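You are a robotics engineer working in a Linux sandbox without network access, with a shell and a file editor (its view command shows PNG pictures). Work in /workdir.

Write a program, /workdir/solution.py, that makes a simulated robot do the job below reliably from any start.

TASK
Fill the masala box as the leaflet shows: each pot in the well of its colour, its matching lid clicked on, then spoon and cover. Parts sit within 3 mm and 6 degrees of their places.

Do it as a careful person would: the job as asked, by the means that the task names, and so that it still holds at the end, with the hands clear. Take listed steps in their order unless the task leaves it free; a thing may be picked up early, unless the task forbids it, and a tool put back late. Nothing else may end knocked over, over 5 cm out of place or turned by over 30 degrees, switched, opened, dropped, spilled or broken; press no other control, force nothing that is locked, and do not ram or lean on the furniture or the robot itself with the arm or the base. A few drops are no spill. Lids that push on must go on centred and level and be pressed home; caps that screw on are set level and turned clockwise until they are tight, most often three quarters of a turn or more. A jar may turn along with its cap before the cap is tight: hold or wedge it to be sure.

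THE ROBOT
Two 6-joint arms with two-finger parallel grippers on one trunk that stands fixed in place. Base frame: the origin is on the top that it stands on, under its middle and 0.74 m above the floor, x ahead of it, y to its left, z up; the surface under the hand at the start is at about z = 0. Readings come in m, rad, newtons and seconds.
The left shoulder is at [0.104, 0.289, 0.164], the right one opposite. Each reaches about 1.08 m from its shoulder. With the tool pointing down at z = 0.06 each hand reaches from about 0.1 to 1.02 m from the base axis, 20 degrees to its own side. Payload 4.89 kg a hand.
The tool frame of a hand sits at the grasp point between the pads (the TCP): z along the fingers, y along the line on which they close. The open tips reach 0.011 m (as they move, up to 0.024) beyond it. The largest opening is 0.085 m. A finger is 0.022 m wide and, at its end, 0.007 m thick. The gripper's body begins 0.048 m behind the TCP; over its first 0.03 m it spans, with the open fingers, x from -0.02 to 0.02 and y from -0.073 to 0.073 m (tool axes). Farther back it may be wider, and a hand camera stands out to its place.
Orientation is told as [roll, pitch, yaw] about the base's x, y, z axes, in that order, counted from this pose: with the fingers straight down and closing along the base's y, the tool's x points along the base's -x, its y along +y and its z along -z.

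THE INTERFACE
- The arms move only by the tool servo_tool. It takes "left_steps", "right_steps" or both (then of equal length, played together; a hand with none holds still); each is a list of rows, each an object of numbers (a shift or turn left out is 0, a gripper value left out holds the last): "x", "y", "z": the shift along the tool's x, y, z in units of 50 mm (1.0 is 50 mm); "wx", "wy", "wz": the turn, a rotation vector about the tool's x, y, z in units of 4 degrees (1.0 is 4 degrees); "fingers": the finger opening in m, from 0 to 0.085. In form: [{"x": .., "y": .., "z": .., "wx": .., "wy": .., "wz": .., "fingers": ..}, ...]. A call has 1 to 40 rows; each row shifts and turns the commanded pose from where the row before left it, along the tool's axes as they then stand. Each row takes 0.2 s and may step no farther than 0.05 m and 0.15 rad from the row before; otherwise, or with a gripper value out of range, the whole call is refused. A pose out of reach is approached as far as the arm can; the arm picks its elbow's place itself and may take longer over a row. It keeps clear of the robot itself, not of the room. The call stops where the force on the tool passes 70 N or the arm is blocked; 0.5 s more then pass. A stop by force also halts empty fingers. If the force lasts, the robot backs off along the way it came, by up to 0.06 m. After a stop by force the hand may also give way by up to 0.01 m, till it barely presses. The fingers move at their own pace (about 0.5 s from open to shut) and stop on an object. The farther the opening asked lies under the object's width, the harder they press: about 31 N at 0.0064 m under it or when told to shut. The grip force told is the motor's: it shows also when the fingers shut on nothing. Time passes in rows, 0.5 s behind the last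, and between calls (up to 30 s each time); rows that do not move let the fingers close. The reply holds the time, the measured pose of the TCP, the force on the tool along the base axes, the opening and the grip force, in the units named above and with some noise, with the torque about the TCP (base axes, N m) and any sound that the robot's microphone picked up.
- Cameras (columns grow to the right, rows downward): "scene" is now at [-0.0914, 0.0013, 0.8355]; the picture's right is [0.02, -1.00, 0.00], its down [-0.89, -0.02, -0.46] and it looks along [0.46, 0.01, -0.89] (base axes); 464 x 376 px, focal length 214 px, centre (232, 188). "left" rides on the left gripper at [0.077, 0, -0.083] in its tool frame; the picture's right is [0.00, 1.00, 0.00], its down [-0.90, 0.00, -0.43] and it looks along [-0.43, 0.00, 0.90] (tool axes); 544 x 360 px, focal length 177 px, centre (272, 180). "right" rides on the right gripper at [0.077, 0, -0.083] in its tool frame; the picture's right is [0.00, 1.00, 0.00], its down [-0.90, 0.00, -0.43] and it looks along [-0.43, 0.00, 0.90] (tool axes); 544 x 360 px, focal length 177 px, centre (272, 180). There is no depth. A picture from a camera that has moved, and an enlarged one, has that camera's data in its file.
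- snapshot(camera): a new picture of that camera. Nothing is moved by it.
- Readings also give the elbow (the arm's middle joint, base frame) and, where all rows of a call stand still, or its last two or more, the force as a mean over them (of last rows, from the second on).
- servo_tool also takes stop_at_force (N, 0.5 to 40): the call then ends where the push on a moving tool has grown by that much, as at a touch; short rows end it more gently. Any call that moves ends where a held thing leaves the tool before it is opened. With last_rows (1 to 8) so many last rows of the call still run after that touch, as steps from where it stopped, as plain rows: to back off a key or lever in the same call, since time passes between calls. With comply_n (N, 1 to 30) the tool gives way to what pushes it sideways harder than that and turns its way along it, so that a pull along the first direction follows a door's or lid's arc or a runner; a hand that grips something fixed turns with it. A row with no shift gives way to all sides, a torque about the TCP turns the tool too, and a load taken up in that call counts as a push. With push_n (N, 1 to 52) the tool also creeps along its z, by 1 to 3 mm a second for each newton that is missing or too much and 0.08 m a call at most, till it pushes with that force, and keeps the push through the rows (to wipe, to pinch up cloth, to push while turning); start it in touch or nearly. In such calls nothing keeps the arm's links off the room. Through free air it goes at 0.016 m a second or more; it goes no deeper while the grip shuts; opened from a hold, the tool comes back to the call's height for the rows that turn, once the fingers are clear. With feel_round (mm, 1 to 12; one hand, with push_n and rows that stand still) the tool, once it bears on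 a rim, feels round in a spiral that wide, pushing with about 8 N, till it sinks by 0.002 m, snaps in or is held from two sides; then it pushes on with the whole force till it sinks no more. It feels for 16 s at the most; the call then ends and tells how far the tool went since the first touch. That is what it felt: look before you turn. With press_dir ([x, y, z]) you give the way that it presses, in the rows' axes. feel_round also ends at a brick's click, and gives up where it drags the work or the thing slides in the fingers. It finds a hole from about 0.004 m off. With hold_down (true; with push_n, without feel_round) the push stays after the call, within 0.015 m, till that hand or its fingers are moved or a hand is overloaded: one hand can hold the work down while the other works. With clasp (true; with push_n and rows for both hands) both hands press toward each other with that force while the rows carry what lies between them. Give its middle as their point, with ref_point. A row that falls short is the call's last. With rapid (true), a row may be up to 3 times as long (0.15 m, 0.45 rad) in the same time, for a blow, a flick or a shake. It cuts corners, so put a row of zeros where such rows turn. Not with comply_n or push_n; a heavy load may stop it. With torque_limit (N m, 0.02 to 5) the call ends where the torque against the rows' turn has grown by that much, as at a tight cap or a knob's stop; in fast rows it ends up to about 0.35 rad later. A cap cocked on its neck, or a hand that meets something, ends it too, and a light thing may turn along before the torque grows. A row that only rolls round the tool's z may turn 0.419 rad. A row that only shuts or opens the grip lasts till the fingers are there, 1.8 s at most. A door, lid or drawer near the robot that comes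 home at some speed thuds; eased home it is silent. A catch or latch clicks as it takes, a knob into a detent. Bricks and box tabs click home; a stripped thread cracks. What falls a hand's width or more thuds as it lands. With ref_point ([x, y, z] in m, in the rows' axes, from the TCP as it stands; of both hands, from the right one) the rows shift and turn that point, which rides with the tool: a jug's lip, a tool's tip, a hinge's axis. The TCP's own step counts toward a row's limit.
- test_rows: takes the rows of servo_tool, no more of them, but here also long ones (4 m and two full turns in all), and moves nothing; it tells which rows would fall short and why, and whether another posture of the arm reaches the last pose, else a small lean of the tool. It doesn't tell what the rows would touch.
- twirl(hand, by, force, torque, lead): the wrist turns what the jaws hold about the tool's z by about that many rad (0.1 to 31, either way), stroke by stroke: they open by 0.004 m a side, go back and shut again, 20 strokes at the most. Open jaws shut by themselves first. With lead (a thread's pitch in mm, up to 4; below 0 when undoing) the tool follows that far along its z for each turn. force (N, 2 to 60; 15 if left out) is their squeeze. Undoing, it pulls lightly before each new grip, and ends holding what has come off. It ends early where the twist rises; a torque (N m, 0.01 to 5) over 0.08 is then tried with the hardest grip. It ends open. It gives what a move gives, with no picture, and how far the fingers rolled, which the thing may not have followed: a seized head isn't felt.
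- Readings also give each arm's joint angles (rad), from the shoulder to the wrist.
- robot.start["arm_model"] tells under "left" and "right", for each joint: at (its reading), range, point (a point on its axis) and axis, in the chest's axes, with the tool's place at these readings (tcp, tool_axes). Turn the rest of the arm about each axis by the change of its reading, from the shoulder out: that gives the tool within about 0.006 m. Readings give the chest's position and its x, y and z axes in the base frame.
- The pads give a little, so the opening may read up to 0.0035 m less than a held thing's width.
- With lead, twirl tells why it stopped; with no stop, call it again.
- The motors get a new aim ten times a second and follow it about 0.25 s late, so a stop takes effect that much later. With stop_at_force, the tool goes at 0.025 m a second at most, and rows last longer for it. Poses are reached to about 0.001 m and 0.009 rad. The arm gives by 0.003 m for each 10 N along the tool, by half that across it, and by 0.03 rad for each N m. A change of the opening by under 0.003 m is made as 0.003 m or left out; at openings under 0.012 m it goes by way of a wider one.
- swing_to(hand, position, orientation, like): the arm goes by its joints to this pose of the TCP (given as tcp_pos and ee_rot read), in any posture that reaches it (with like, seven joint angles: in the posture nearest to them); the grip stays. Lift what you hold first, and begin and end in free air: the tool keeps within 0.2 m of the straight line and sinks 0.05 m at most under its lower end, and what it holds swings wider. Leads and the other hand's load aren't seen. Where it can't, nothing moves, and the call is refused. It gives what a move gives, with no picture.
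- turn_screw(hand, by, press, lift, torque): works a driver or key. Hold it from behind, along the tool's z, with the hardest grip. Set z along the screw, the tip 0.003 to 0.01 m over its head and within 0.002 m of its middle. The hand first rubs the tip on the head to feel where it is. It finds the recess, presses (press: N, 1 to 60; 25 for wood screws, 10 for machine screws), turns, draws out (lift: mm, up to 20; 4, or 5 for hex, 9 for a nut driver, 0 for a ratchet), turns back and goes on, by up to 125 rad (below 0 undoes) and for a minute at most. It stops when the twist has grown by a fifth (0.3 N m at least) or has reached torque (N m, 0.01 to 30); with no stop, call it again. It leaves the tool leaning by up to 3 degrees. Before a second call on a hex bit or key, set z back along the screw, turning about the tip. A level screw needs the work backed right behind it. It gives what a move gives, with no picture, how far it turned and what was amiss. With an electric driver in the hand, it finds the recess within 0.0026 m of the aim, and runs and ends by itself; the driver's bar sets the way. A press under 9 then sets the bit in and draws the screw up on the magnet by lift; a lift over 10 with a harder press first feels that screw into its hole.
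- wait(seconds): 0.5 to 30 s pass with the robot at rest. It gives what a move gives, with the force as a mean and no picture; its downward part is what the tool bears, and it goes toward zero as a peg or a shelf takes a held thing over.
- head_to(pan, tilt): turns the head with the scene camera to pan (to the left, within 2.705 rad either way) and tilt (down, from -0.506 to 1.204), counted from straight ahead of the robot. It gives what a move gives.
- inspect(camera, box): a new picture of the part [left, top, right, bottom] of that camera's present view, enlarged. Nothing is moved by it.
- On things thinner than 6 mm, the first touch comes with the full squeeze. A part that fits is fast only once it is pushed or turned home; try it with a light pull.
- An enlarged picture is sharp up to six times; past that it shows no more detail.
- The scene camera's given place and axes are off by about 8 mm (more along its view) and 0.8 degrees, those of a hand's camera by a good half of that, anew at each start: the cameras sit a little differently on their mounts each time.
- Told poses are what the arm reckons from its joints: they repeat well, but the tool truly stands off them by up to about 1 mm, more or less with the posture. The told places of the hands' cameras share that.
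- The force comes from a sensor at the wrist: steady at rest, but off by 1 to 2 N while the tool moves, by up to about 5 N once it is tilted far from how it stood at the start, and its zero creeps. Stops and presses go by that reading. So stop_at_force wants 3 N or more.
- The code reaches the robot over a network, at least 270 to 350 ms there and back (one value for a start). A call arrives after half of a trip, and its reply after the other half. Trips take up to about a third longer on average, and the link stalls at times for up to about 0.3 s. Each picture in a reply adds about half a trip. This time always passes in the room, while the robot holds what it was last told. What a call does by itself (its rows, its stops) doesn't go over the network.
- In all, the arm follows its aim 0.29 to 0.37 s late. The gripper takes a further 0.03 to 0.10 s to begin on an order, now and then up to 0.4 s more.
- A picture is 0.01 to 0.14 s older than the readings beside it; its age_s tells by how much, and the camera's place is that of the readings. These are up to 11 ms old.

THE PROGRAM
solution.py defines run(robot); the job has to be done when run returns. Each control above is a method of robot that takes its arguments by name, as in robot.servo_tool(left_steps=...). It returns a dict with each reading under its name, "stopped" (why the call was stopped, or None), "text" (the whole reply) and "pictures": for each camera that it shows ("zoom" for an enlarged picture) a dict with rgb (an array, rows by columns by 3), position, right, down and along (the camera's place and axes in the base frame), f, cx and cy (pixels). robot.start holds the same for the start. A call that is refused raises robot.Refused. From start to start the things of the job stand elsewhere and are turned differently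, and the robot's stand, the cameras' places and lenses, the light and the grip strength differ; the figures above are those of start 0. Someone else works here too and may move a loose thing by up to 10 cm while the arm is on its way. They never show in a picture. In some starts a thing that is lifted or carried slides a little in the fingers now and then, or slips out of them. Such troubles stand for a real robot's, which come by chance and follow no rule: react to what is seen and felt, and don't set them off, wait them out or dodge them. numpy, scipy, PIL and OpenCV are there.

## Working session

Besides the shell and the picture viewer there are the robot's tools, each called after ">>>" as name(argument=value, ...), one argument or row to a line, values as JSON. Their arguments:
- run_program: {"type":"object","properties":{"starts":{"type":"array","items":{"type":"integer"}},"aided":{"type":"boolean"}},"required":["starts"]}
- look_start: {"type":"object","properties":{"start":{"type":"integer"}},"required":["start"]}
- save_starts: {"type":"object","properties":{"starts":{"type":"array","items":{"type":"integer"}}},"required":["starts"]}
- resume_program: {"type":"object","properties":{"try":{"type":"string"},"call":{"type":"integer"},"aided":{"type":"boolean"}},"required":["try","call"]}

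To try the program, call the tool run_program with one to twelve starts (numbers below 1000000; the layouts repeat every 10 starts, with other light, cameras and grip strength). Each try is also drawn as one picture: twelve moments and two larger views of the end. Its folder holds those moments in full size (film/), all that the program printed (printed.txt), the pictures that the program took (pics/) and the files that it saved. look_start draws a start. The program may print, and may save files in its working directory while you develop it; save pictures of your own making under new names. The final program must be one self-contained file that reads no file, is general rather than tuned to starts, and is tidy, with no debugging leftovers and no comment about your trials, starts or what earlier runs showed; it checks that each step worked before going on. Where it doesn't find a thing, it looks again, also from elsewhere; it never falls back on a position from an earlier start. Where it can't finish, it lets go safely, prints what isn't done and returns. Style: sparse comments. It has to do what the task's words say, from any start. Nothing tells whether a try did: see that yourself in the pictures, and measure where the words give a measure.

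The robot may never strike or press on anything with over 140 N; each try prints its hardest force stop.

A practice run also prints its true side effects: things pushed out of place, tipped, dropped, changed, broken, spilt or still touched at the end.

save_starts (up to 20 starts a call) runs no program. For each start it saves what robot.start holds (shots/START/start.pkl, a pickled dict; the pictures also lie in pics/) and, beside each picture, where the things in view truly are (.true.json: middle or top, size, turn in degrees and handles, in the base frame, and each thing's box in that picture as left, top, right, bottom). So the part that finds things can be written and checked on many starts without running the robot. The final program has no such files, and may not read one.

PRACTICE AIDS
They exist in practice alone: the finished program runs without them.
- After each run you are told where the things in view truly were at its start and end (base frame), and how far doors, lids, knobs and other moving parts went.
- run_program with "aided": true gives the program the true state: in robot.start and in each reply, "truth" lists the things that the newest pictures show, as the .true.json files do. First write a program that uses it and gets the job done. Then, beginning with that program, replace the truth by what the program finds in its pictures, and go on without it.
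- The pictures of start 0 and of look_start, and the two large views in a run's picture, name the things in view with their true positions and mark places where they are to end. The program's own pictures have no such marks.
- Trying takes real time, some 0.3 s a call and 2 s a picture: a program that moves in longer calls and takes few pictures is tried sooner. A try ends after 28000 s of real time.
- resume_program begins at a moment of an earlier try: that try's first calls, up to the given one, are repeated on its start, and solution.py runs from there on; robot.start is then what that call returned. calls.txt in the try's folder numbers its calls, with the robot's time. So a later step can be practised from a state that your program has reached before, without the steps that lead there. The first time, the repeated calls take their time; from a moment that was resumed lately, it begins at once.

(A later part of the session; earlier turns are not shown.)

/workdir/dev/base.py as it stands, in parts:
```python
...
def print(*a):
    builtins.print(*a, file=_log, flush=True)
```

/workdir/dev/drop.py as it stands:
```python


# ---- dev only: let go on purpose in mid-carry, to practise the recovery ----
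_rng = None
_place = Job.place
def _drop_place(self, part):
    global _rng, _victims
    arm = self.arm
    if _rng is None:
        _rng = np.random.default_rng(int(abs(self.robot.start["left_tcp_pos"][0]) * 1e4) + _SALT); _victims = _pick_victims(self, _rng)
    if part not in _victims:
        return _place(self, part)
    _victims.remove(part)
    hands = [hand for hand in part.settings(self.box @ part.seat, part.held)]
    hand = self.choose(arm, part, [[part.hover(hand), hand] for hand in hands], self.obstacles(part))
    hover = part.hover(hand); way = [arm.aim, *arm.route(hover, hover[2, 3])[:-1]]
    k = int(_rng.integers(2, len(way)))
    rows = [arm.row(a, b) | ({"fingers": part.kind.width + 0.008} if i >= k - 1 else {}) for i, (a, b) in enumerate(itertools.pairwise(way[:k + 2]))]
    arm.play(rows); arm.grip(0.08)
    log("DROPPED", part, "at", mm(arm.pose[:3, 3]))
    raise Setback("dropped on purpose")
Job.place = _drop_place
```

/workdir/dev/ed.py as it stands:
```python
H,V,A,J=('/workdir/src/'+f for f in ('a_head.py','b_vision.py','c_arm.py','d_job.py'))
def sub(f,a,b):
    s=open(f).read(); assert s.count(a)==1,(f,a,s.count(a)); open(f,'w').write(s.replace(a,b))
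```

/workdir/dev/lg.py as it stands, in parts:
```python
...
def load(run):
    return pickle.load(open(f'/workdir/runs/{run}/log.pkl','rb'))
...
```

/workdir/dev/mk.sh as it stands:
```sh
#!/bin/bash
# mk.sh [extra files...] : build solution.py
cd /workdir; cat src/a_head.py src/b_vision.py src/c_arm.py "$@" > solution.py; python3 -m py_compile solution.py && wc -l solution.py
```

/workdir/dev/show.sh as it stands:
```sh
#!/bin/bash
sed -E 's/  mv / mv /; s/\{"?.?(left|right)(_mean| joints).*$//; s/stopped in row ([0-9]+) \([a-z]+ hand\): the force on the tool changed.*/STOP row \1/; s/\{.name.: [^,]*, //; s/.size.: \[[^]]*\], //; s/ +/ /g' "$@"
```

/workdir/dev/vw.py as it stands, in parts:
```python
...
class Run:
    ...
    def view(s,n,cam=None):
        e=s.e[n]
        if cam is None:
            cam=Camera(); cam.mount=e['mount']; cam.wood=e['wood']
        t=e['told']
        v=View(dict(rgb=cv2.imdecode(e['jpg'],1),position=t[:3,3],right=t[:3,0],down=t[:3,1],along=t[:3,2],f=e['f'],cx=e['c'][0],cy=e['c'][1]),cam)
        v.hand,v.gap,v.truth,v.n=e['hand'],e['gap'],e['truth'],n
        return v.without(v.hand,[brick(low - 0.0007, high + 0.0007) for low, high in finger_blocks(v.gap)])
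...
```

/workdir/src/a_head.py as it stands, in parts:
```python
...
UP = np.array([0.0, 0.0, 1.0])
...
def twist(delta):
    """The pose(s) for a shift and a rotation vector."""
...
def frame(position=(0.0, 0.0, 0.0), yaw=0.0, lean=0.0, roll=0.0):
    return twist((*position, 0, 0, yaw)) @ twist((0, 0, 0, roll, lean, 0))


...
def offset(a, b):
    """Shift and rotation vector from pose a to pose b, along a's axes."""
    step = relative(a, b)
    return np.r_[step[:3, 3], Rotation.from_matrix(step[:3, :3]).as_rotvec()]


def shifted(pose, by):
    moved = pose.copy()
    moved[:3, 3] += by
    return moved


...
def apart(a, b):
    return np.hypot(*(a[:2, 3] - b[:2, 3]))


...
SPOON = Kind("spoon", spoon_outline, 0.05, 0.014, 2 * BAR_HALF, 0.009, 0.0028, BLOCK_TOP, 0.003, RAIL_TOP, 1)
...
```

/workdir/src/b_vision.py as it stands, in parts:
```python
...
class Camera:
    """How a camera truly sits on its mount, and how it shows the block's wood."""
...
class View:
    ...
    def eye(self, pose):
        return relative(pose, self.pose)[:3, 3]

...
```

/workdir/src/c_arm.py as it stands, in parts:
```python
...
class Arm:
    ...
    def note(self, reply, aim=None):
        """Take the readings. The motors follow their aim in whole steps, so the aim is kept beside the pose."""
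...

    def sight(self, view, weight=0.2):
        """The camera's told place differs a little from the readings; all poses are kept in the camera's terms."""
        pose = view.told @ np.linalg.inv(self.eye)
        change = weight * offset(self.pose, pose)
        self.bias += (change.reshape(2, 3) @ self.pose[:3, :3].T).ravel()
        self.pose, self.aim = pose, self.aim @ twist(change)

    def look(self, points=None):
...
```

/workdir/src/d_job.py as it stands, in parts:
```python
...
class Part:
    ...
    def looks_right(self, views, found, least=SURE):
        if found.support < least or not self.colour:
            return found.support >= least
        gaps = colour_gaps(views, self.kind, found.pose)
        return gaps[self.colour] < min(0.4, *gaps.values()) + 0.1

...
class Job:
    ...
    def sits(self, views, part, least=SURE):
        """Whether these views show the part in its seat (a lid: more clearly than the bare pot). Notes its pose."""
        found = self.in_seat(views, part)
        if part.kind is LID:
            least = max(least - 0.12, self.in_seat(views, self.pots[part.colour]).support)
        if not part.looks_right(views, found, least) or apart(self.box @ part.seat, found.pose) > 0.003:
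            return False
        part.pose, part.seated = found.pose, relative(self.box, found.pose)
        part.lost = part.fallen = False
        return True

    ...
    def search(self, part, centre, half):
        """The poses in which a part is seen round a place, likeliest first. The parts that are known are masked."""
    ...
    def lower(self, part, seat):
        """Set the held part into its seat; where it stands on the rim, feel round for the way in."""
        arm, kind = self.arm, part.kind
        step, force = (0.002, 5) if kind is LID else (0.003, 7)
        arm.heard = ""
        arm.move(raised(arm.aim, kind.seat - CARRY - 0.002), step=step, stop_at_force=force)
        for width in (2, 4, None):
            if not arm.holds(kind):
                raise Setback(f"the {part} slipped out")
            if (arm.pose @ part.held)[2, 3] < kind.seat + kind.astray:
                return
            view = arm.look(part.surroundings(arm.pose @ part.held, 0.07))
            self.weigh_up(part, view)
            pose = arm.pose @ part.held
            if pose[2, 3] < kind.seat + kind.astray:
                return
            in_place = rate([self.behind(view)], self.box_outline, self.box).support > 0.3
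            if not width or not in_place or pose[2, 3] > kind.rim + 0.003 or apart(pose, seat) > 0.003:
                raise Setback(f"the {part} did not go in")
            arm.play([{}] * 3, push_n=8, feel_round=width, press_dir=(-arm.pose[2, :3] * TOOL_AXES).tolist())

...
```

```bash
cd /workdir; ls shots | tr '\n' ' '; cat > dev/bias2.py <<'E'
import sys,re,pickle,glob,numpy as np
exec(open('/workdir/src/a_head.py').read())
np.set_printoptions(precision=2,suppress=True,linewidth=200)
for f in sorted(glob.glob('/workdir/shots/*/start.pkl'),key=lambda f:int(f.split('/')[-2])):
    st=pickle.load(open(f,'rb')); out=f.split('/')[-2]
    for side in('left','right'):
        p=st['pictures'][side]
        out+=f"  {side} {(np.array(p['position'])-st[side+'_tcp_pos'])*1e3} al {np.array(p['along'])} rot {st[side+'_ee_rot']}"
    print(out)
E
python3 dev/bias2.py; sed -n 1,60p src/b_vision.py
```

```text
0 1 10 11 12 13 14 15 16 17 18 19 2 3 4 5 6 7 8 9 0  left [-76.9  -1.3  82.3] al [ 0.43 -0.   -0.9 ] rot [0.0, 0.0, 0.0]  right [-76.6  -1.1  83. ] al [ 0.43 -0.   -0.9 ] rot [0.0, 0.0, 0.0]
1  left [-77.8  -0.7  82.5] al [ 0.43 -0.   -0.9 ] rot [0.0, 0.0, 0.0]  right [-76.8  -0.5  81.2] al [ 0.43 -0.   -0.9 ] rot [0.0, 0.002, 0.0]
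2  left [-76.8   1.2  82.2] al [ 0.43  0.   -0.9 ] rot [0.0, 0.0, 0.0]  right [-76.9   0.7  82.7] al [ 0.43  0.   -0.9 ] rot [0.0, -0.002, 0.0]
3  left [-76.3   0.9  82.1] al [ 0.43 -0.   -0.9 ] rot [0.0, 0.0, 0.0]  right [-75.2   0.5  80.5] al [ 0.43  0.   -0.9 ] rot [0.0, -0.002, 0.0]
4  left [-78.1   0.6  82.1] al [ 0.43  0.   -0.9 ] rot [0.0, 0.0, 0.0]  right [-78.2   0.5  82.6] al [ 0.43 -0.   -0.9 ] rot [-0.002, -0.002, 0.0]
5  left [-76.9   0.4  82.1] al [ 0.43  0.   -0.9 ] rot [0.002, -0.002, 0.0]  right [-77.2   0.7  82.7] al [ 0.43 -0.   -0.9 ] rot [0.0, 0.0, 0.0]
6  left [-77.5  -0.8  82.3] al [ 0.43 -0.   -0.9 ] rot [0.0, 0.0, 0.0]  right [-77.4  -0.4  82.8] al [ 0.43 -0.   -0.9 ] rot [0.0, 0.0, 0.0]
7  left [-75.1   0.4  80.9] al [ 0.43 -0.   -0.9 ] rot [0.0, 0.0, 0.0]  right [-76.3   0.1  83.1] al [ 0.43  0.   -0.9 ] rot [0.0, 0.0, 0.002]
8  left [-75.9  -0.2  82.6] al [ 0.43 -0.   -0.9 ] rot [0.0, 0.002, 0.002]  right [-76.4   0.   82.8] al [ 0.43  0.   -0.9 ] rot [0.0, 0.0, 0.0]
9  left [-77.5   0.   82.4] al [ 0.43  0.   -0.91] rot [0.003, 0.004, -0.002]  right [-76.7  -0.3  80.6] al [ 0.43  0.   -0.9 ] rot [0.0, 0.0, 0.0]
10  left [-78.1  -0.5  82.1] al [ 0.43 -0.   -0.9 ] rot [0.0, 0.0, 0.0]  right [-77.6  -0.2  82.8] al [ 0.43 -0.   -0.9 ] rot [-0.002, 0.0, -0.002]
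11  left [-77.8  -0.5  82. ] al [ 0.43  0.   -0.9 ] rot [0.002, -0.002, 0.0]  right [-77.8  -0.1  82.7] al [ 0.43 -0.   -0.9 ] rot [0.0, 0.0, 0.0]
12  left [-77.4   1.3  82.4] al [ 0.43 -0.   -0.9 ] rot [0.0, 0.002, 0.0]  right [-77.3   0.8  83.1] al [ 0.43 -0.   -0.9 ] rot [-0.001, 0.002, 0.0]
13  left [-75.7  -0.4  82.1] al [ 0.43 -0.   -0.9 ] rot [0.0, 0.0, 0.0]  right [-76.1  -0.3  82.9] al [ 0.43  0.   -0.9 ] rot [0.0, 0.0, 0.0]
14  left [-77.6   0.1  82.2] al [ 0.43  0.   -0.9 ] rot [0.0, 0.0, 0.004]  right [-77.4   0.   82.7] al [ 0.43  0.   -0.9 ] rot [0.0, 0.0, -0.002]
15  left [-76.7  -0.5  82.4] al [ 0.43 -0.   -0.9 ] rot [-0.002, -0.002, 0.0]  right [-76.6  -0.5  83. ] al [ 0.43 -0.   -0.9 ] rot [0.0, 0.0, 0.0]
16  left [-76.2  -0.6  82.1] al [ 0.43  0.   -0.9 ] rot [0.0, -0.002, 0.002]  right [-76.6  -0.6  82.7] al [ 0.43  0.   -0.9 ] rot [0.002, -0.001, 0.0]
17  left [-76.4   0.8  82.3] al [ 0.43 -0.   -0.9 ] rot [0.0, 0.0, -0.002]  right [-76.8   0.7  83. ] al [ 0.43  0.   -0.9 ] rot [0.0, -0.002, 0.0]
18  left [-78.3   0.2  81.9] al [ 0.43 -0.   -0.9 ] rot [0.0, 0.0, 0.0]  right [-77.7  -0.4  82.9] al [ 0.43 -0.   -0.9 ] rot [0.002, -0.002, 0.0]
19  left [-77.2   1.1  82. ] al [ 0.43 -0.   -0.9 ] rot [0.0, 0.0, 0.0]  right [-77.    0.9  82.9] al [ 0.43 -0.   -0.9 ] rot [0.0, 0.0, 0.0]


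# Seeing

def tint(rgb):
    level = np.log(np.asarray(rgb, np.float32) + 8)
    return np.stack([level.mean(-1), level[..., 0] - level[..., 1], level[..., 2] - level[..., 1]], -1)


def tint_gap(a, b):
    return np.linalg.norm((np.asarray(a) - b) * (0.3, 1.0, 0.7), axis=-1)


def sample(image, pixels):
    flat = np.asarray(pixels, np.float32).reshape(-1, pixels.shape[-2], 2)
    values = cv2.remap(image, flat, None, cv2.INTER_LINEAR, borderMode=cv2.BORDER_REPLICATE)
    return values.reshape(pixels.shape[:-1] + image.shape[2:])


def edge_tensor(rgb, blur):
    level = cv2.GaussianBlur(np.log(rgb.astype(np.float32) + 40), (0, 0), blur) * 300 * blur
    down, right = np.gradient(level, axis=(0, 1))
    return np.dstack([(right * right).sum(2), (right * down).sum(2), (down * down).sum(2)])


def edge_across(tensor, normal):
    x, y = normal[..., 0], normal[..., 1]
    return np.sqrt(np.maximum(x * x * tensor[..., 0] + 2 * x * y * tensor[..., 1] + y * y * tensor[..., 2], 0))


def edge_support(tensor, normal):
    """From 0 to 1: how clearly there is an edge with this normal."""
    across = edge_across(tensor, normal)
    along = np.sqrt(np.maximum(tensor[..., 0] + tensor[..., 2] - across ** 2, 0))
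    return np.maximum(across - along, 0) / (across + 8)


class Camera:
    """How a camera truly sits on its mount, and how it shows the block's wood."""

    def __init__(self):
        self.mount, self.wood = np.eye(4), np.array(WOOD)


class View:
    def __init__(self, picture, camera):
        self.camera, self.rgb = camera, np.asarray(picture["rgb"], np.uint8)
        self.told = frame(picture["position"])
        axes = np.transpose([picture["right"], picture["down"], picture["along"]])
        self.told[:3, :3] = Rotation.from_matrix(axes).as_matrix()
        self.focus, self.centre = picture["f"], np.array([picture["cx"], picture["cy"]]) - 0.5
        self.free = np.pad(np.ones(np.subtract(self.rgb.shape[:2], 8), np.float32), 4)
        self.tensors, self.likenesses = {}, {}

    @property
    def pose(self):
        return self.told @ self.camera.mount

    def local(self, points):
        pose = self.pose
```

>>> save_starts(
  starts=[200,206,201],
)

```text
shots/200: start.pkl, pics/000_scene.true.json, pics/000_right.true.json, pics/000_left.true.json
shots/206: start.pkl, pics/000_scene.true.json, pics/000_right.true.json, pics/000_left.true.json
shots/201: start.pkl, pics/000_scene.true.json, pics/000_right.true.json, pics/000_left.true.json
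```

```bash
cd /workdir; python3 dev/bias2.py | tail -3; python3 - <<'E'
import pickle,numpy as np
for s in (200,206,7,3):
    st=pickle.load(open(f'/workdir/shots/{s}/start.pkl','rb'))
    for side in ('left','right'):
        p=st['pictures'][side]; print(s,side,{k:(np.round(v,4).tolist() if k!='rgb' else v.shape) for k,v in p.items()})
E
```

```text
200  left [-77.9  -0.5  81.7] al [ 0.43  0.   -0.9 ] rot [0.0, 0.0, 0.0]  right [-76.4  -0.4  83.2] al [ 0.43  0.   -0.9 ] rot [0.0, 0.0, 0.0]
201  left [-76.1  -0.3  82.4] al [ 0.43  0.   -0.9 ] rot [0.0, 0.0, 0.0]  right [-76.4   0.3  83. ] al [ 0.43 -0.   -0.9 ] rot [0.0, 0.0, -0.002]
206  left [-77.    1.   82.3] al [ 0.43 -0.   -0.9 ] rot [0.0, 0.0, 0.0]  right [-79.6   0.7  81.5] al [ 0.43 -0.   -0.9 ] rot [0.0, -0.002, 0.0]
200 left {'position': [0.407, 0.3421, 0.3675], 'right': [-0.0, 1.0, 0.0012], 'down': [0.9031, -0.0005, 0.4294], 'along': [0.4294, 0.0011, -0.9031], 'f': 177.4, 'cx': 272.0, 'cy': 180.0, 'age_s': 0.077, 'rgb': (360, 544, 3)}
200 right {'position': [0.5037, -0.1428, 0.3801], 'right': [-0.0004, 1.0, 0.001], 'down': [0.9029, -0.0002, 0.43], 'along': [0.43, 0.0011, -0.9029], 'f': 177.4, 'cx': 272.0, 'cy': 180.0, 'age_s': 0.081, 'rgb': (360, 544, 3)}
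206 left {'position': [0.616, 0.4082, 0.3526], 'right': [-0.0001, 1.0, -0.0006], 'down': [0.9032, 0.0003, 0.4292], 'along': [0.4292, -0.0005, -0.9032], 'f': 177.4, 'cx': 272.0, 'cy': 180.0, 'age_s': 0.033, 'rgb': (360, 544, 3)}
206 right {'position': [0.476, -0.0779, 0.3391], 'right': [-0.0009, 1.0, -0.0006], 'down': [0.9024, 0.0011, 0.4309], 'along': [0.4309, -0.0001, -0.9024], 'f': 177.4, 'cx': 272.0, 'cy': 180.0, 'age_s': 0.031, 'rgb': (360, 544, 3)}
7 left {'position': [0.5807, 0.3148, 0.3775], 'right': [0.0002, 1.0, -0.001], 'down': [0.9024, 0.0003, 0.4309], 'along': [0.4309, -0.0009, -0.9024], 'f': 177.4, 'cx': 272.0, 'cy': 180.0, 'age_s': 0.116, 'rgb': (360, 544, 3)}
7 right {'position': [0.461, -0.1612, 0.4163], 'right': [-0.002, 1.0, -0.0003], 'down': [0.902, 0.002, 0.4317], 'along': [0.4317, 0.0006, -0.902], 'f': 177.4, 'cx': 272.0, 'cy': 180.0, 'age_s': 0.09, 'rgb': (360, 544, 3)}
3 left {'position': [0.0857, 0.8001, 0.4298], 'right': [-0.0001, 1.0, -0.0003], 'down': [0.903, 0.0002, 0.4296], 'along': [0.4296, -0.0003, -0.903], 'f': 177.4, 'cx': 272.0, 'cy': 180.0, 'age_s': 0.017, 'rgb': (360, 544, 3)}
3 right {'position': [0.4857, 0.0121, 0.3941], 'right': [-0.0007, 1.0, 0.0006], 'down': [0.9025, 0.0004, 0.4307], 'along': [0.4307, 0.0008, -0.9025], 'f': 177.4, 'cx': 272.0, 'cy': 180.0, 'age_s': 0.021, 'rgb': (360, 544, 3)}
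```

```bash
cd /workdir; rm -rf old/src6; cp -r src old/src6; grep -n "\.bias\|\.eye\b\|\.sight\|\.lens" src/*.py dev/wrap.py dev/drop.py | cut -c1-140; cat runs/026_start*/dev.txt | grep SEATED | python3 -c "
import sys,re,numpy as np,collections
d=collections.defaultdict(list)
for l in sys.stdin:
    m=re.search(r'SEATED (?:\w+ )?(pot|lid|spoon|cover) \(([-\d.]+),([-\d.]+)',l); d[m[1]].append(np.hypot(float(m[2]),float(m[3])))
for k,v in d.items(): print(k,len(v),np.round(np.sort(v)[-6:],1))
"; for s in 200 201 202 203 204 205 206 207 208 209 213 218; do echo -n "$s:$(grep -c feel_round runs/026_start$s/dev.txt) "; done
```

```text
src/a_head.py:59:    pose = np.tile(np.eye(4), delta.shape[:-1] + (1, 1))
src/b_vision.py:42:        self.mount, self.wood = np.eye(4), np.array(WOOD)
src/b_vision.py:126:        curve = outline(view.eye(pose))
src/b_vision.py:184:        moved = pose @ twist(values @ np.eye(6)[free])
src/b_vision.py:189:    return pose @ twist(best.x @ np.eye(6)[free])
src/b_vision.py:289:        points = apply(pose, spots(view.eye(pose))[:, :3])
src/b_vision.py:341:                    for points in [spots(view.eye(pose))[::4, :3]] if len(points)]
src/b_vision.py:378:    state = np.r_[offset(np.eye(4), camera.mount), poses[0][:2, 3], heading(poses[0])]
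src/c_arm.py:47:        self.camera, self.bias, self.heard = Camera(), np.zeros(6), ""
src/c_arm.py:48:        self.lens = View(robot.start["pictures"][side], self.camera)
src/c_arm.py:50:        depth = (self.lens.told - self.pose @ self.EYE)[2, 3] / self.lens.told[2, 2]
src/c_arm.py:51:        self.eye = self.EYE @ frame(depth * UP)
src/c_arm.py:52:        self.sight(self.lens, 1.0)
src/c_arm.py:57:        self.pose = shifted(twist(self.bias) @ twist((0, 0, 0, *turn)), reply[self.side + "_tcp_pos"])
src/c_arm.py:65:        pose = view.told @ np.linalg.inv(self.eye)
src/c_arm.py:67:        self.bias += (change.reshape(2, 3) @ self.pose[:3, :3].T).ravel()
src/c_arm.py:75:            self.lens.told = self.pose @ self.eye
src/c_arm.py:76:            picture = self.robot.inspect(camera=self.side, box=self.lens.window(points))["pictures"]["zoom"]
src/c_arm.py:78:        self.sight(view)
src/d_job.py:218:        self.arm.camera.mount = np.eye(4)
src/d_job.py:255:                views.append(arm.look(apply(hand @ arm.eye, [(-0.3, -0.27, 0.27), (0.3, 0.1, 0.27)])))
dev/wrap.py:71:_hook("adjust", lambda j, o, t, n: log(" calib %.0fs" % t, j.arm.side, mm(offset(np.eye(4), j.arm.camera.mount)), ps(j.box), 
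pot 84 [1.3 1.4 1.4 1.4 1.6 1.7]
lid 134 [2.1 2.2 2.2 2.2 2.3 2.9]
spoon 12 [0.9 0.9 0.9 1.  2.2 2.8]
cover 12 [0.9 0.9 1.  1.1 1.2 1.3]
200:3 201:3 202:0 203:2 204:1 205:2 206:2 207:4 208:2 209:2 213:2 218:1 
```

```bash
cd /workdir/dev; python3 - <<'E'
from ed import *
sub(A,'''        self.camera, self.bias, self.heard = Camera(), np.zeros(6), ""
        self.lens = View(robot.start["pictures"][side], self.camera)
        self.note(robot.start)
        depth = (self.lens.told - self.pose @ self.EYE)[2, 3] / self.lens.told[2, 2]
        self.eye = self.EYE @ frame(depth * UP)
        self.sight(self.lens, 1.0)
''','''        self.camera, self.bias, self.eye, self.heard = Camera(), np.zeros(3), self.EYE, ""
        self.ties = np.c_[np.diag([0.25, 0.25, 0.1, 0.1, 0.1]), np.zeros(5)]
        self.lens = View(robot.start["pictures"][side], self.camera)
        self.note(robot.start)
        self.sight(self.lens)
''')
sub(A,'''        self.pose = shifted(twist(self.bias) @ twist((0, 0, 0, *turn)), reply[self.side + "_tcp_pos"])
''','''        self.reading = np.array(reply[self.side + "_tcp_pos"])
        self.pose = twist((*(self.reading + self.bias), *turn))
''')
sub(A,'''    def sight(self, view, weight=0.2):
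        """The camera's told place differs a little from the readings; all poses are kept in the camera's terms."""
        pose = view.told @ np.linalg.inv(self.eye)
        change = weight * offset(self.pose, pose)
        self.bias += (change.reshape(2, 3) @ self.pose[:3, :3].T).ravel()
        self.pose, self.aim = pose, self.aim @ twist(change)
''','''    def sight(self, view):
        """Fit how the camera's told place differs from the readings: by a level shift and by one in the hand."""
        pose = view.told @ np.linalg.inv(self.EYE)
        self.ties = np.vstack([self.ties, np.c_[np.eye(3, 2), pose[:3, :3], pose[:3, 3] - self.reading]])
        shifts = np.linalg.lstsq(self.ties[:, :5], self.ties[:, 5], rcond=None)[0]
        bias, self.eye = np.r_[shifts[:2], 0], frame(shifts[2:]) @ self.EYE
        self.pose, self.aim, self.bias = view.told @ np.linalg.inv(self.eye), shifted(self.aim, bias - self.bias), bias
''')
sub(J,'''        """Set the held part into its seat; where it stands on the rim, feel round for the way in."""''','''        """Set the held part into its seat. Where it stands on the rim, feel round; the spoon would slide along."""''')
sub(J,'''        for width in (2, 4, None):
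''','''        for width in (None,) if kind is SPOON else (2, 4, None):
''')
sub(J,'''        if not part.looks_right(views, found, least) or apart(self.box @ part.seat, found.pose) > 0.003:
''','''        play = 0.0024 if part is self.spoon else 0.003
        if not part.looks_right(views, found, least) or apart(self.box @ part.seat, found.pose) > play:
''')
E
sed -n 370,392p ../src/b_vision.py; cat drop.py | head -50
```

```text
    points = np.array(list(spots))
    views[0].camera.wood += tint_at(views, lambda eye: points, box)


def calibrate(views, poses):
    """Find how a hand's camera sits on its mount from the box's pose in each view. Gives the box's true pose."""
    camera = views[0].camera
    prior = np.repeat([100, 50], 3)
    state = np.r_[offset(np.eye(4), camera.mount), poses[0][:2, 3], heading(poses[0])]

    def unpack(values):
        camera.mount = twist(values[:6])
        return frame((*values[6:8], 0), values[8])

    def misses(values, matches):
        pose = unpack(values)
        return np.concatenate([match(pose) for match in matches] + [values[:6] * prior])

    for reach, soft in ((0.001, 10.0), (0.004, 2.0), (0.003, 1.0), (0.0015, 0.5), (0.0008, 0.4)):
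        matches = [Trace(view, box_outline, pose).match(reach) for view, pose in zip(views, poses)]
        state = least_squares(misses, state, loss="soft_l1", f_scale=soft, x_scale=1e-3, args=(matches,)).x
        poses = [unpack(state)] * len(views)
    return poses[0]


# ---- dev only: let go on purpose in mid-carry, to practise the recovery ----
_rng = None
_place = Job.place
def _drop_place(self, part):
    global _rng, _victims
    arm = self.arm
    if _rng is None:
        _rng = np.random.default_rng(int(abs(self.robot.start["left_tcp_pos"][0]) * 1e4) + _SALT); _victims = _pick_victims(self, _rng)
    if part not in _victims:
        return _place(self, part)
    _victims.remove(part)
    hands = [hand for hand in part.settings(self.box @ part.seat, part.held)]
    hand = self.choose(arm, part, [[part.hover(hand), hand] for hand in hands], self.obstacles(part))
    hover = part.hover(hand); way = [arm.aim, *arm.route(hover, hover[2, 3])[:-1]]
    k = int(_rng.integers(2, len(way)))
    rows = [arm.row(a, b) | ({"fingers": part.kind.width + 0.008} if i >= k - 1 else {}) for i, (a, b) in enumerate(itertools.pairwise(way[:k + 2]))]
    arm.play(rows); arm.grip(0.08)
    log("DROPPED", part, "at", mm(arm.pose[:3, 3]))
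    raise Setback("dropped on purpose")
Job.place = _drop_place
```

```bash
cd /workdir; cat > dev/d_spoon.py <<'E'


# ---- dev only: aim the spoon badly on purpose ----
_errs = [(0, 0.003, 0), (0.003, 0, 0)]
_place2 = Job.place
def _bad_place(self, part):
    if part is not self.spoon or not _errs:
        return _place2(self, part)
    seat = part.seat; part.seat = shifted(seat, _errs.pop(0))
    try:
        _place2(self, part)
    finally:
        part.seat = seat
Job.place = _bad_place
E
dev/mk.sh src/d_job.py dev/wrap.py dev/d_spoon.py
```

```text
1633 solution.py
```

>>> run_program(
  starts=[200,206,207],
  aided=true,
)

```text
start 200: the program ran to its end; ended at 884 s after 428 calls; force stops 0; side effects: none; picture: runs/028_start200/film.png
truly, at the start (base frame, m): masala box base middle [0.331, -0.008, 0.022], turned -178.0 degrees; turmeric pot middle [0.459, 0.329, 0.027], turned -90.0 degrees; chilli pot middle [0.388, 0.407, 0.027], turned -90.0 degrees; fenugreek pot middle [0.459, 0.173, 0.027], turned -90.0 degrees; cumin pot middle [0.388, 0.251, 0.027], turned -90.0 degrees; mustard pot middle [0.459, 0.407, 0.027], turned -90.0 degrees; salt pot middle [0.388, 0.329, 0.027], turned -90.0 degrees; rock salt pot middle [0.459, 0.251, 0.027], turned -90.0 degrees; wooden spice spoon middle [0.282, 0.407, 0.011], turned 0.0 degrees; masala box cover middle [0.354, -0.297, 0.042], turned -90.0 degrees; yellow spice lid middle [0.247, 0.251, 0.01], turned 90.0 degrees; red spice lid middle [0.318, 0.173, 0.01], turned 90.0 degrees; green spice lid middle [0.388, 0.173, 0.01], turned 90.0 degrees; black spice lid middle [0.318, 0.251, 0.01], turned 90.0 degrees; white spice lid middle [0.249, 0.163, 0.01], turned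 -84.0 degrees; pink spice lid middle [0.284, 0.337, 0.01], turned -117.0 degrees
truly, at the end (base frame, m): masala box base middle [0.329, -0.008, 0.022], turned -178.0 degrees; turmeric pot middle [0.398, -0.077, 0.043], turned -88.0 degrees; chilli pot middle [0.332, -0.077, 0.043], turned -88.0 degrees; fenugreek pot middle [0.266, -0.079, 0.043], turned -89.0 degrees; cumin pot middle [0.395, -0.009, 0.043], turned -134.0 degrees; mustard pot middle [0.328, -0.012, 0.043], turned -120.0 degrees; salt pot middle [0.264, -0.013, 0.043], turned -134.0 degrees; rock salt pot middle [0.394, 0.056, 0.043], turned -133.0 degrees; wooden spice spoon middle [0.29, 0.057, 0.045], turned -178.0 degrees; masala box cover middle [0.328, -0.008, 0.062], turned -88.0 degrees; yellow spice lid middle [0.398, -0.077, 0.063], turned 152.0 degrees; red spice lid middle [0.332, -0.077, 0.063], turned 41.0 degrees; green spice lid middle [0.266, -0.079, 0.063], turned 101.0 degrees; brown spice lid middle [0.395, -0.009, 0.063], turned 113.0 degrees; black spice lid middle [0.328, -0.012, 0.063], turned 46.0 degrees; white spice lid middle [0.264, -0.013, 0.063], turned -113.0 degrees
The box is filled and covered.

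start 206: the program ran to its end; ended at 820 s after 412 calls; force stops 0; side effects: none; picture: runs/028_start206/film.png
truly, at the start (base frame, m): masala box base middle [0.204, -0.022, 0.022], turned 86.0 degrees; turmeric pot middle [0.459, 0.329, 0.027], turned -90.0 degrees; chilli pot middle [0.388, 0.407, 0.027], turned -90.0 degrees; fenugreek pot middle [0.459, 0.173, 0.027], turned -90.0 degrees; cumin pot middle [0.388, 0.251, 0.027], turned -90.0 degrees; mustard pot middle [0.477, 0.4, 0.027], turned -123.0 degrees; salt pot middle [0.388, 0.329, 0.027], turned -90.0 degrees; rock salt pot middle [0.459, 0.251, 0.027], turned -90.0 degrees; masala box cover middle [0.338, -0.384, 0.042], turned 0.0 degrees; yellow spice lid middle [0.247, 0.251, 0.01], turned 90.0 degrees; red spice lid middle [0.318, 0.173, 0.01], turned 90.0 degrees; green spice lid middle [0.388, 0.173, 0.01], turned 90.0 degrees; black spice lid middle [0.318, 0.251, 0.01], turned 90.0 degrees; white spice lid middle [0.247, 0.173, 0.01], turned 90.0 degrees; pink spice lid middle [0.318, 0.329, 0.01], turned 90.0 degrees; leaflet middle [0.626, 0.035, 0.133], turned -89.0 degrees
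truly, at the end (base frame, m): masala box base middle [0.204, -0.022, 0.022], turned 86.0 degrees; turmeric pot middle [0.129, -0.084, 0.043], turned -94.0 degrees; chilli pot middle [0.134, -0.018, 0.043], turned -139.0 degrees; fenugreek pot middle [0.138, 0.049, 0.043], turned -139.0 degrees; cumin pot middle [0.196, -0.089, 0.043], turned -94.0 degrees; mustard pot middle [0.199, -0.022, 0.043], turned -144.0 degrees; salt pot middle [0.204, 0.044, 0.043], turned -139.0 degrees; rock salt pot middle [0.262, -0.093, 0.043], turned -94.0 degrees; wooden spice spoon middle [0.275, 0.01, 0.045], turned 87.0 degrees; masala box cover middle [0.338, -0.384, 0.042], turned 0.0 degrees; yellow spice lid middle [0.128, -0.084, 0.064], turned 111.0 degrees; red spice lid middle [0.134, -0.018, 0.063], turned 5.0 degrees; green spice lid middle [0.138, 0.049, 0.063], turned -10.0 degrees; brown spice lid middle [0.196, -0.089, 0.063], turned 8.0 degrees; black spice lid middle [0.199, -0.022, 0.063], turned 55.0 degrees; white spice lid middle [0.204, 0.044, 0.063], turned 76.0 degrees
Stopped: dev limit. Not done: spoon, cover.

start 207: the program ran to its end; ended at 968 s after 486 calls; force stops 0; side effects: none; picture: runs/028_start207/film.png
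truly, at the start (base frame, m): masala box base middle [0.323, -0.065, 0.022], turned -90.0 degrees; turmeric pot middle [0.459, 0.279, 0.027], turned -90.0 degrees; chilli pot middle [0.388, 0.357, 0.027], turned -90.0 degrees; fenugreek pot middle [0.459, 0.123, 0.027], turned -90.0 degrees; cumin pot middle [0.388, 0.201, 0.027], turned -90.0 degrees; mustard pot middle [0.459, 0.357, 0.027], turned -90.0 degrees; salt pot middle [0.388, 0.279, 0.027], turned -90.0 degrees; rock salt pot middle [0.459, 0.201, 0.027], turned -90.0 degrees; wooden spice spoon middle [0.282, 0.357, 0.011], turned 0.0 degrees; masala box cover middle [0.338, -0.389, 0.042], turned 47.0 degrees; yellow spice lid middle [0.247, 0.201, 0.01], turned 90.0 degrees; red spice lid middle [0.318, 0.123, 0.01], turned 90.0 degrees; green spice lid middle [0.388, 0.123, 0.01], turned 90.0 degrees; black spice lid middle [0.318, 0.201, 0.01], turned 90.0 degrees; white spice lid middle [0.247, 0.123, 0.01], turned 90.0 degrees; pink spice lid middle [0.318, 0.279, 0.01], turned 90.0 degrees
truly, at the end (base frame, m): masala box base middle [0.321, -0.065, 0.022], turned -91.0 degrees; turmeric pot middle [0.392, -0.001, 0.043], turned -79.0 degrees; chilli pot middle [0.392, -0.065, 0.043], turned -119.0 degrees; fenugreek pot middle [0.391, -0.132, 0.043], turned -135.0 degrees; cumin pot middle [0.326, 0.002, 0.043], turned -91.0 degrees; mustard pot middle [0.326, -0.066, 0.043], turned -137.0 degrees; salt pot middle [0.325, -0.131, 0.043], turned -134.0 degrees; rock salt pot middle [0.261, 0.002, 0.043], turned -90.0 degrees; wooden spice spoon middle [0.255, -0.098, 0.045], turned -91.0 degrees; masala box cover middle [0.322, -0.065, 0.062], turned 89.0 degrees; yellow spice lid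 middle [0.392, -0.001, 0.063], turned 89.0 degrees; red spice lid middle [0.392, -0.065, 0.063], turned 128.0 degrees; green spice lid middle [0.391, -0.132, 0.063], turned -6.0 degrees; brown spice lid middle [0.326, 0.002, 0.064], turned 180.0 degrees; black spice lid middle [0.326, -0.066, 0.063], turned 119.0 degrees; white spice lid middle [0.325, -0.131, 0.063], turned -6.0 degrees
The box is filled and covered.
```

```bash
cd /workdir; for s in 206 200; do echo "=== $s"; n=$(grep -n "== attend spoon" runs/028_start$s/dev.txt | head -1 | cut -d: -f1); tail -n +$n runs/028_start$s/dev.txt | grep -v " fit \| mv \|track" | dev/show.sh | cut -c1-170 | head -60; done
```

```text
=== 206
[322 634s] == attend spoon
[323 634s] chose 0s left (299.0,413.5,36.6)y-12.1 t9.7 room (10.5) r (279.5) rel -10
[331 649s] chose 0s left (268.9,8.6,70.0)y-93.7 t9.7 room (1.3) r (496.8) rel -10
[333 654s] held spoon (0.0,0.2,-0.2,0.0,-0.0,-2.9) true (266.0,-45.0,89.0) f81 y86 t1
[335 657s] over spoon (-0.5,-0.5)
[337 662s] held spoon (-0.1,-0.2,1.4,0.0,0.0,7.5) true (271.0,7.0,48.0) f38 y87 t4
[337 662s] SETBACK the spoon did not go in
[338 664s] == attend spoon
[339 664s] chose 0s left (272.0,11.3,68.8)y-94.0 t9.7 room (0.9) r (495.4) rel -10
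[341 666s] held spoon (0.0,0.9,0.0,0.0,-0.0,-22.4) true (267.0,-43.0,88.0) f78 y86 t4
[343 670s] over spoon (-0.6,-0.3)
[344 674s] down spoon (-0.9,-0.4,1.7,5.4,6.8,-3.4)
[347 677s] SETBACK the spoon does not sit in its place
[347 677s] == attend spoon
[347 677s] == survey 2
[347 677s] == audit
[366 706s] stock 6s tray (352.7,291.1,0.0)y-0.0 t0.0 lost: 
[375 727s] stock 5s tray (352.8,290.8,0.0)y-0.1 t0.0 lost: 
[375 727s] == hunt spoon
[387 758s] SEARCH 8s spoon (317.1,-47.6) 0 views [378, 381, 384, 387] 2 (299.4,-26.0,38.7)t155 (299.5,-24.4,38.8)t155 true (274.0,10.0,45.0) f38 y87 t0
[388 758s] chose 0s left (291.4,2.6,59.9)y86.0 t25.2 room (-3.3) r (429.9) rel -180
[392 776s] SETBACK the fingers met something beside the spoon
[393 778s] == attend spoon
[394 778s] chose 0s left (289.1,7.0,64.8)y90.3 t31.1 room (-3.1) r (500.6) rel -161
[398 785s] SETBACK the fingers met something beside the spoon
[399 787s] == attend spoon
[400 787s] chose 0s left (284.0,-48.9,66.6)y-93.9 t25.2 room (-3.5) r (477.4) rel 180
[404 802s] SETBACK the fingers met something beside the spoon
[405 803s] == attend spoon
[406 803s] chose 0s left (285.8,1.9,68.5)y83.8 t26.9 room (-1.4) r (391.5) rel 170
[410 816s] SETBACK the fingers met something beside the spoon
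[411 818s] SETBACK dev limit
=== 200
[380 780s] == attend spoon
[381 780s] chose 0s left (284.3,406.3,36.6)y-0.3 t18.9 room (13.2) r (302.9) rel -19
[389 795s] chose 0s left (291.3,54.3,71.3)y-178.8 t18.9 room (1.9) r (397.1) rel -19
[391 804s] SLID spoon (-0.4,-0.3,2.3,0.0,0.0,-12.3) true (238.0,54.0,90.0) f83 y-179 t1
[393 807s] over spoon (0.1,0.3)
[395 811s] held spoon (0.8,0.6,0.3,0.0,0.0,0.3) true (292.0,53.0,49.0) f39 y-179 t4
[395 811s] SETBACK the spoon did not go in
[396 814s] == attend spoon
[397 814s] chose 0s left (288.8,57.3,68.8)y-178.1 t18.9 room (0.6) r (394.1) rel -19
[399 816s] held spoon (-0.0,0.0,-0.1,-0.0,-0.0,-0.4) true (234.0,56.0,89.0) f78 y-178 t4
[400 819s] over spoon (0.0,-0.0)
[401 823s] down spoon (-0.2,0.4,1.9,-4.2,4.0,6.7)
[404 826s] SEATED spoon (2.3,0.0,0.0) y0.5 true (290.0,57.0,45.0) f38 y-178 t0
[404 826s] == audit
[408 840s] == attend cover
[412 849s] chose 0s right (354.2,-297.0,87.4)y0.1 t0.0 room (67.0) r (318.7) rel 0
[420 864s] chose 0s right (328.9,-7.8,107.0)y1.4 t0.3 room (13.5) r (493.0) rel -0
[422 868s] held cover (0.1,0.4,-0.2,-0.0,0.0,-1.3) true (329.0,-8.0,125.0) f83 y-88 t0
[423 870s] over cover (-0.0,-0.2)
[424 875s] down cover (0.3,0.3,-0.2,0.2,-2.3,4.1)
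[427 879s] SEATED cover (0.3,0.0,0.0) y0.1 true (328.0,-8.0,62.0) f20 y-88 t0
```

```bash
cd /workdir; sed -n 292,315p src/d_job.py; sed -n 255,366p src/b_vision.py; awk -F'[][ ]' '$2>=347 && $2<=392' runs/028_start206/dev.txt | grep -E "spoon" | dev/show.sh | cut -c1-150 | head -50; cd dev; python3 vw.py 2 0.9 028_start206 378 381 384 387
```

```text
        for (row, part), (column, (found, kind, gaps)) in itertools.product(enumerate(loose), enumerate(kept)):
            if kind is part.kind:
                stayed = part.pose is not None and apart(part.pose, found.pose) < 0.01
                merit[row, column] = max(0, found.support - gaps[part.colour] + 0.25 * stayed)
        seen = {loose[row]: kept[column][0].pose for row, column in zip(*linear_sum_assignment(-merit))
                if merit[row, column] > 0.15}
        if self.spoon in loose:
            fits = [fit(views, spoon_outline, pose @ frame(yaw=turn), (0.006, 0.003, 0, 0, 0, 0.08), 0.0015, (2,))
                    for pose in find_pattern(views, SPOON_PATTERN, *area, 0.002, 4) for turn in (0, np.pi)]
            if fits := [found for found in fits if found.support > SURE and self.lies_free(found.pose)]:
                seen[self.spoon] = likeliest(fits).pose
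        for part in loose:
            part.pose, part.lost = seen.get(part, part.pose), part not in seen

    def look_round(self, centre, radius):
        """Slanting views of a place from four sides."""
        arm, views = self.arm, []
        for turn in np.array([2.3, 0.8, -0.8, -2.3]) * np.copysign(1, arm.posture(arm.pose)[3]):
            yaw = arm.plane(centre - arm.foot) + turn
            eye = np.clip(centre - 0.14 * frame(yaw=yaw)[:2, 0], (0.12, -0.45), (self.far_edge(), 0.55))
            hand = arm.beyond_shoulder(frame((*eye, 0.22), yaw) @ frame((0.077, 0, 0)), 0.14)
            if arm.can_go(hand):
                arm.travel(hand, 0.22, fingers=0.085)
                views.append(arm.look(drum(radius, 0.08, centre)))
        return likeness / np.maximum(known, 0.7)

    yaws = np.arange(0, pattern.period, np.radians(5))
    masks = [pattern.masks(*np.moveaxis(local @ frame(yaw=yaw)[:2, :2], 2, 0)) for yaw in yaws]
    maps = np.array([mean(inside) - mean(outside) for inside, outside in masks])
    return [frame((*grid[row, column], floor), yaws[maps[:, row, column].argmax()])
            for row, column in peaks(maps.max(0), 0.4 * pattern.size / pattern.step, count)]


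def find_rounds(views, kind, centre, half, floor, count):
    """The likeliest places of pots or lids, by their round edge in all the views."""
    step = 0.0015
    grid = ground(centre, half, step)
    total, weight = np.zeros((2,) + grid.shape[:2], np.float32)
    for view in views:
        image, valid = view.plan(grid, floor + kind.height - 0.0015, step)
        tensor = edge_tensor(image, 1.0)
        edges, share = np.zeros_like(total), np.zeros_like(total)
        for angle in np.arange(12) * np.pi / 12:
            normal = np.array([np.cos(angle), np.sin(angle)], np.float32)
            across = edge_support(tensor, normal) * valid
            for shift in (normal, -normal):
                by = np.round(shift[::-1] * (kind.radius - 0.0005) / step).astype(int)
                edges += np.roll(across, by, (0, 1)) / 24
                share += np.roll(valid, by, (0, 1)) / 24
        total += edges * (share > 0.7)
        weight += share * (share > 0.7)
    return [frame((*grid[row, column], floor)) for row, column in peaks(total / (weight + 0.25), 0.02 / step, count)]


def tint_at(views, spots, pose):
    """The colour at spots that are given like an outline, with highlights left out."""
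    tints = np.zeros((0, 3))
    for view in views:
        points = apply(pose, spots(view.eye(pose))[:, :3])
        if len(points):
            seen = tint(sample(view.rgb, view.pixels(points)))[view.sees(points)]
            tints = np.vstack([tints, seen - view.camera.wood])
    if len(tints) < 6:
        return np.full(3, 9.0)
    return np.median(tints[tints[:, 0] <= np.percentile(tints[:, 0], 70)], axis=0)


def patches(kind, pose):
    """Spots that show a part's colour as it lies, and the colours that they may have."""
    def disc(z):
        return np.vstack([ring(radius, z, 11) for radius in (0.004, 0.009, 0.013)])

    if kind is SPOON:
        return lambda eye: line((-kind.radius, 0, BAR_HALF), (CUP_AT, 0, BAR_HALF), 32), {"": SPOON_PATTERN.colour}
    if kind is LID:
        return lambda eye: disc(kind.height), PAINTS
    if tilt(pose) < 0.7:
        return lambda eye: disc(0.041), SPICES
    if tilt(pose) > 2.5:
        return lambda eye: disc(0), dict.fromkeys(PAINTS, PAINTS["white"])
    return lambda eye: ring(kind.radius, np.mean(BAND), 64, facing=1, eye=eye), PAINTS


def colour_gaps(views, kind, pose):
    spots, palette = patches(kind, pose)
    seen = tint_at(views, spots, pose)
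    return {colour: tint_gap(seen, model) for colour, model in palette.items()}


def attitudes(kind):
    """The ways in which a part may lie, each with its middle over the origin and its lowest point at z = 0."""
    if kind is SPOON:
        turns = [frame(yaw=yaw, lean=lean) @ frame(roll=roll) for yaw in np.arange(32) * np.pi / 16
                 for lean in (-0.4, 0, 0.4) for roll in (0, np.pi)]
    else:
        turns = [frame(yaw=yaw, lean=lean) for lean in np.arange(13) * np.pi / 12
                 for yaw in np.linspace(0, 2 * np.pi, max(1, round(24 * np.sin(lean))), endpoint=False)]
    body = np.vstack(pieces(kind))
    return [shifted(turn, -np.r_[turn[:2, 2] * kind.height / 2, apply(turn, body)[:, 2].min()]) for turn in turns]


def scan(views, kind, colour, centre, half, step=0.004):
    """Rough poses of a part that may lie in any way, best first, from one square of the table after the other."""
    across = step * np.arange(-5.5, 6)
    shifts = np.array(list(itertools.product(across, across, np.arange(0.002, 0.07, 0.007))))
    results = []
    for spot, way in itertools.product(ground(centre, half, 12 * step).reshape(-1, 2), attitudes(kind)):
        pose = shifted(way, (*spot, 0))
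        spots, palette = patches(kind, pose)
        likeness = [view.sweep(view.likeness(palette[colour]), apply(pose, points), shifts) for view in views
                    for points in [spots(view.eye(pose))[::4, :3]] if len(points)]
        likeness = np.hstack(likeness + [0 * shifts[:, :1]]).mean(1)
        likely = np.flatnonzero(likeness > 0.3)
        if len(likely):
            edges = sum(trace.sweep(shifts[likely], step / 2) for trace in traces(views, kind.outline, pose))
            scores = likeness[likely] * edges
            results.append((scores.max(), shifted(pose, shifts[likely[scores.argmax()]])))
    return [pose for _, pose in sorted(results, key=lambda item: -item[0])]


def sightings(views, kind, poses, crowd):
    """Fits from the first rough poses, at most `crowd` in a place, each the right way up. The clearest comes first."""
    def clearness(found):
        return found.evidence * abs(found.support - 0.3)

    flip = frame(kind.height * UP, roll=np.pi)
    guesses = []
    for pose in poses:
        near = [other for other in guesses if np.linalg.norm(apply(pose - other, [kind.height / 2 * UP])) < 0.02]
        if len(guesses) < 40 and len(near) < crowd and all(np.abs(pose - other)[:3, :3].max() > 0.2 for other in near):
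            guesses.append(pose)
    free = [0, 1, 2, 3, 4] + [5] * (kind is SPOON)
    fits = [settle(views, kind.outline, pose, free, 0.004) for pose in guesses]
    fits = [max(found, settle(views, kind.outline, found.pose @ flip, free, 0.002), key=clearness) for found in fits]
    return sorted(fits, key=clearness, reverse=True)

[347 677s] SETBACK the spoon does not sit in its place
[347 677s] == attend spoon
[366 706s] fit 7 spoon (313.7,-25.7,2.7)y-98.3 t0.0 q0.41 n279 moved (1.7,-1.7,0.7)
[366 706s] fit 7 spoon (315.4,-23.6,1.2)y90.4 t0.0 q0.38 n301 moved (3.4,0.4,-0.8)
[366 706s] fit 7 spoon (317.1,-47.6,-3.5)y-95.6 t0.0 q0.44 n272 moved (7.1,2.4,-5.5)
[366 706s] fit 7 spoon (311.3,-42.8,5.9)y89.8 t0.0 q0.36 n283 moved (1.3,7.2,3.9)
[366 706s] fit 7 spoon (269.0,-60.9,1.1)y169.4 t0.0 q0.22 n272 moved (1.0,3.1,-0.9)
[366 706s] fit 7 spoon (270.9,-65.3,0.1)y-5.1 t0.0 q0.21 n252 moved (2.9,-1.3,-1.9)
[366 706s] fit 7 spoon (257.6,36.4,1.2)y-99.3 t0.0 q0.29 n325 moved (3.6,-1.6,-0.8)
[366 706s] fit 7 spoon (257.4,36.8,2.1)y86.5 t0.0 q0.25 n327 moved (3.4,-1.2,0.1)
[375 727s] fit 10 spoon (313.7,-25.7,2.7)y-98.3 t0.0 q0.41 n279 moved (1.7,-1.7,0.7)
[375 727s] fit 10 spoon (315.4,-23.6,1.2)y90.4 t0.0 q0.38 n301 moved (3.4,0.4,-0.8)
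[375 727s] fit 10 spoon (317.1,-47.6,-3.5)y-95.6 t0.0 q0.44 n272 moved (7.1,2.4,-5.5)
[375 727s] fit 10 spoon (311.3,-42.8,5.9)y89.8 t0.0 q0.36 n283 moved (1.3,7.2,3.9)
[375 727s] fit 10 spoon (269.0,-60.9,1.1)y169.4 t0.0 q0.22 n272 moved (1.0,3.1,-0.9)
[375 727s] fit 10 spoon (270.9,-65.3,0.1)y-5.1 t0.0 q0.21 n252 moved (2.9,-1.3,-1.9)
[375 727s] fit 10 spoon (257.8,36.5,1.3)y-99.0 t0.0 q0.27 n358 moved (3.8,-1.5,-0.7)
[375 727s] fit 10 spoon (257.6,39.3,2.6)y86.7 t0.0 q0.24 n391 moved (3.6,1.3,0.6)
[375 727s] == hunt spoon
[387 758s] SEARCH 8s spoon (317.1,-47.6) 0 views [378, 381, 384, 387] 2 (299.4,-26.0,38.7)t155 (299.5,-24.4,38.8)t155 true (274.0,10.0,45.0) f38 y87 t
[392 776s] SETBACK the fingers met something beside the spoon
```

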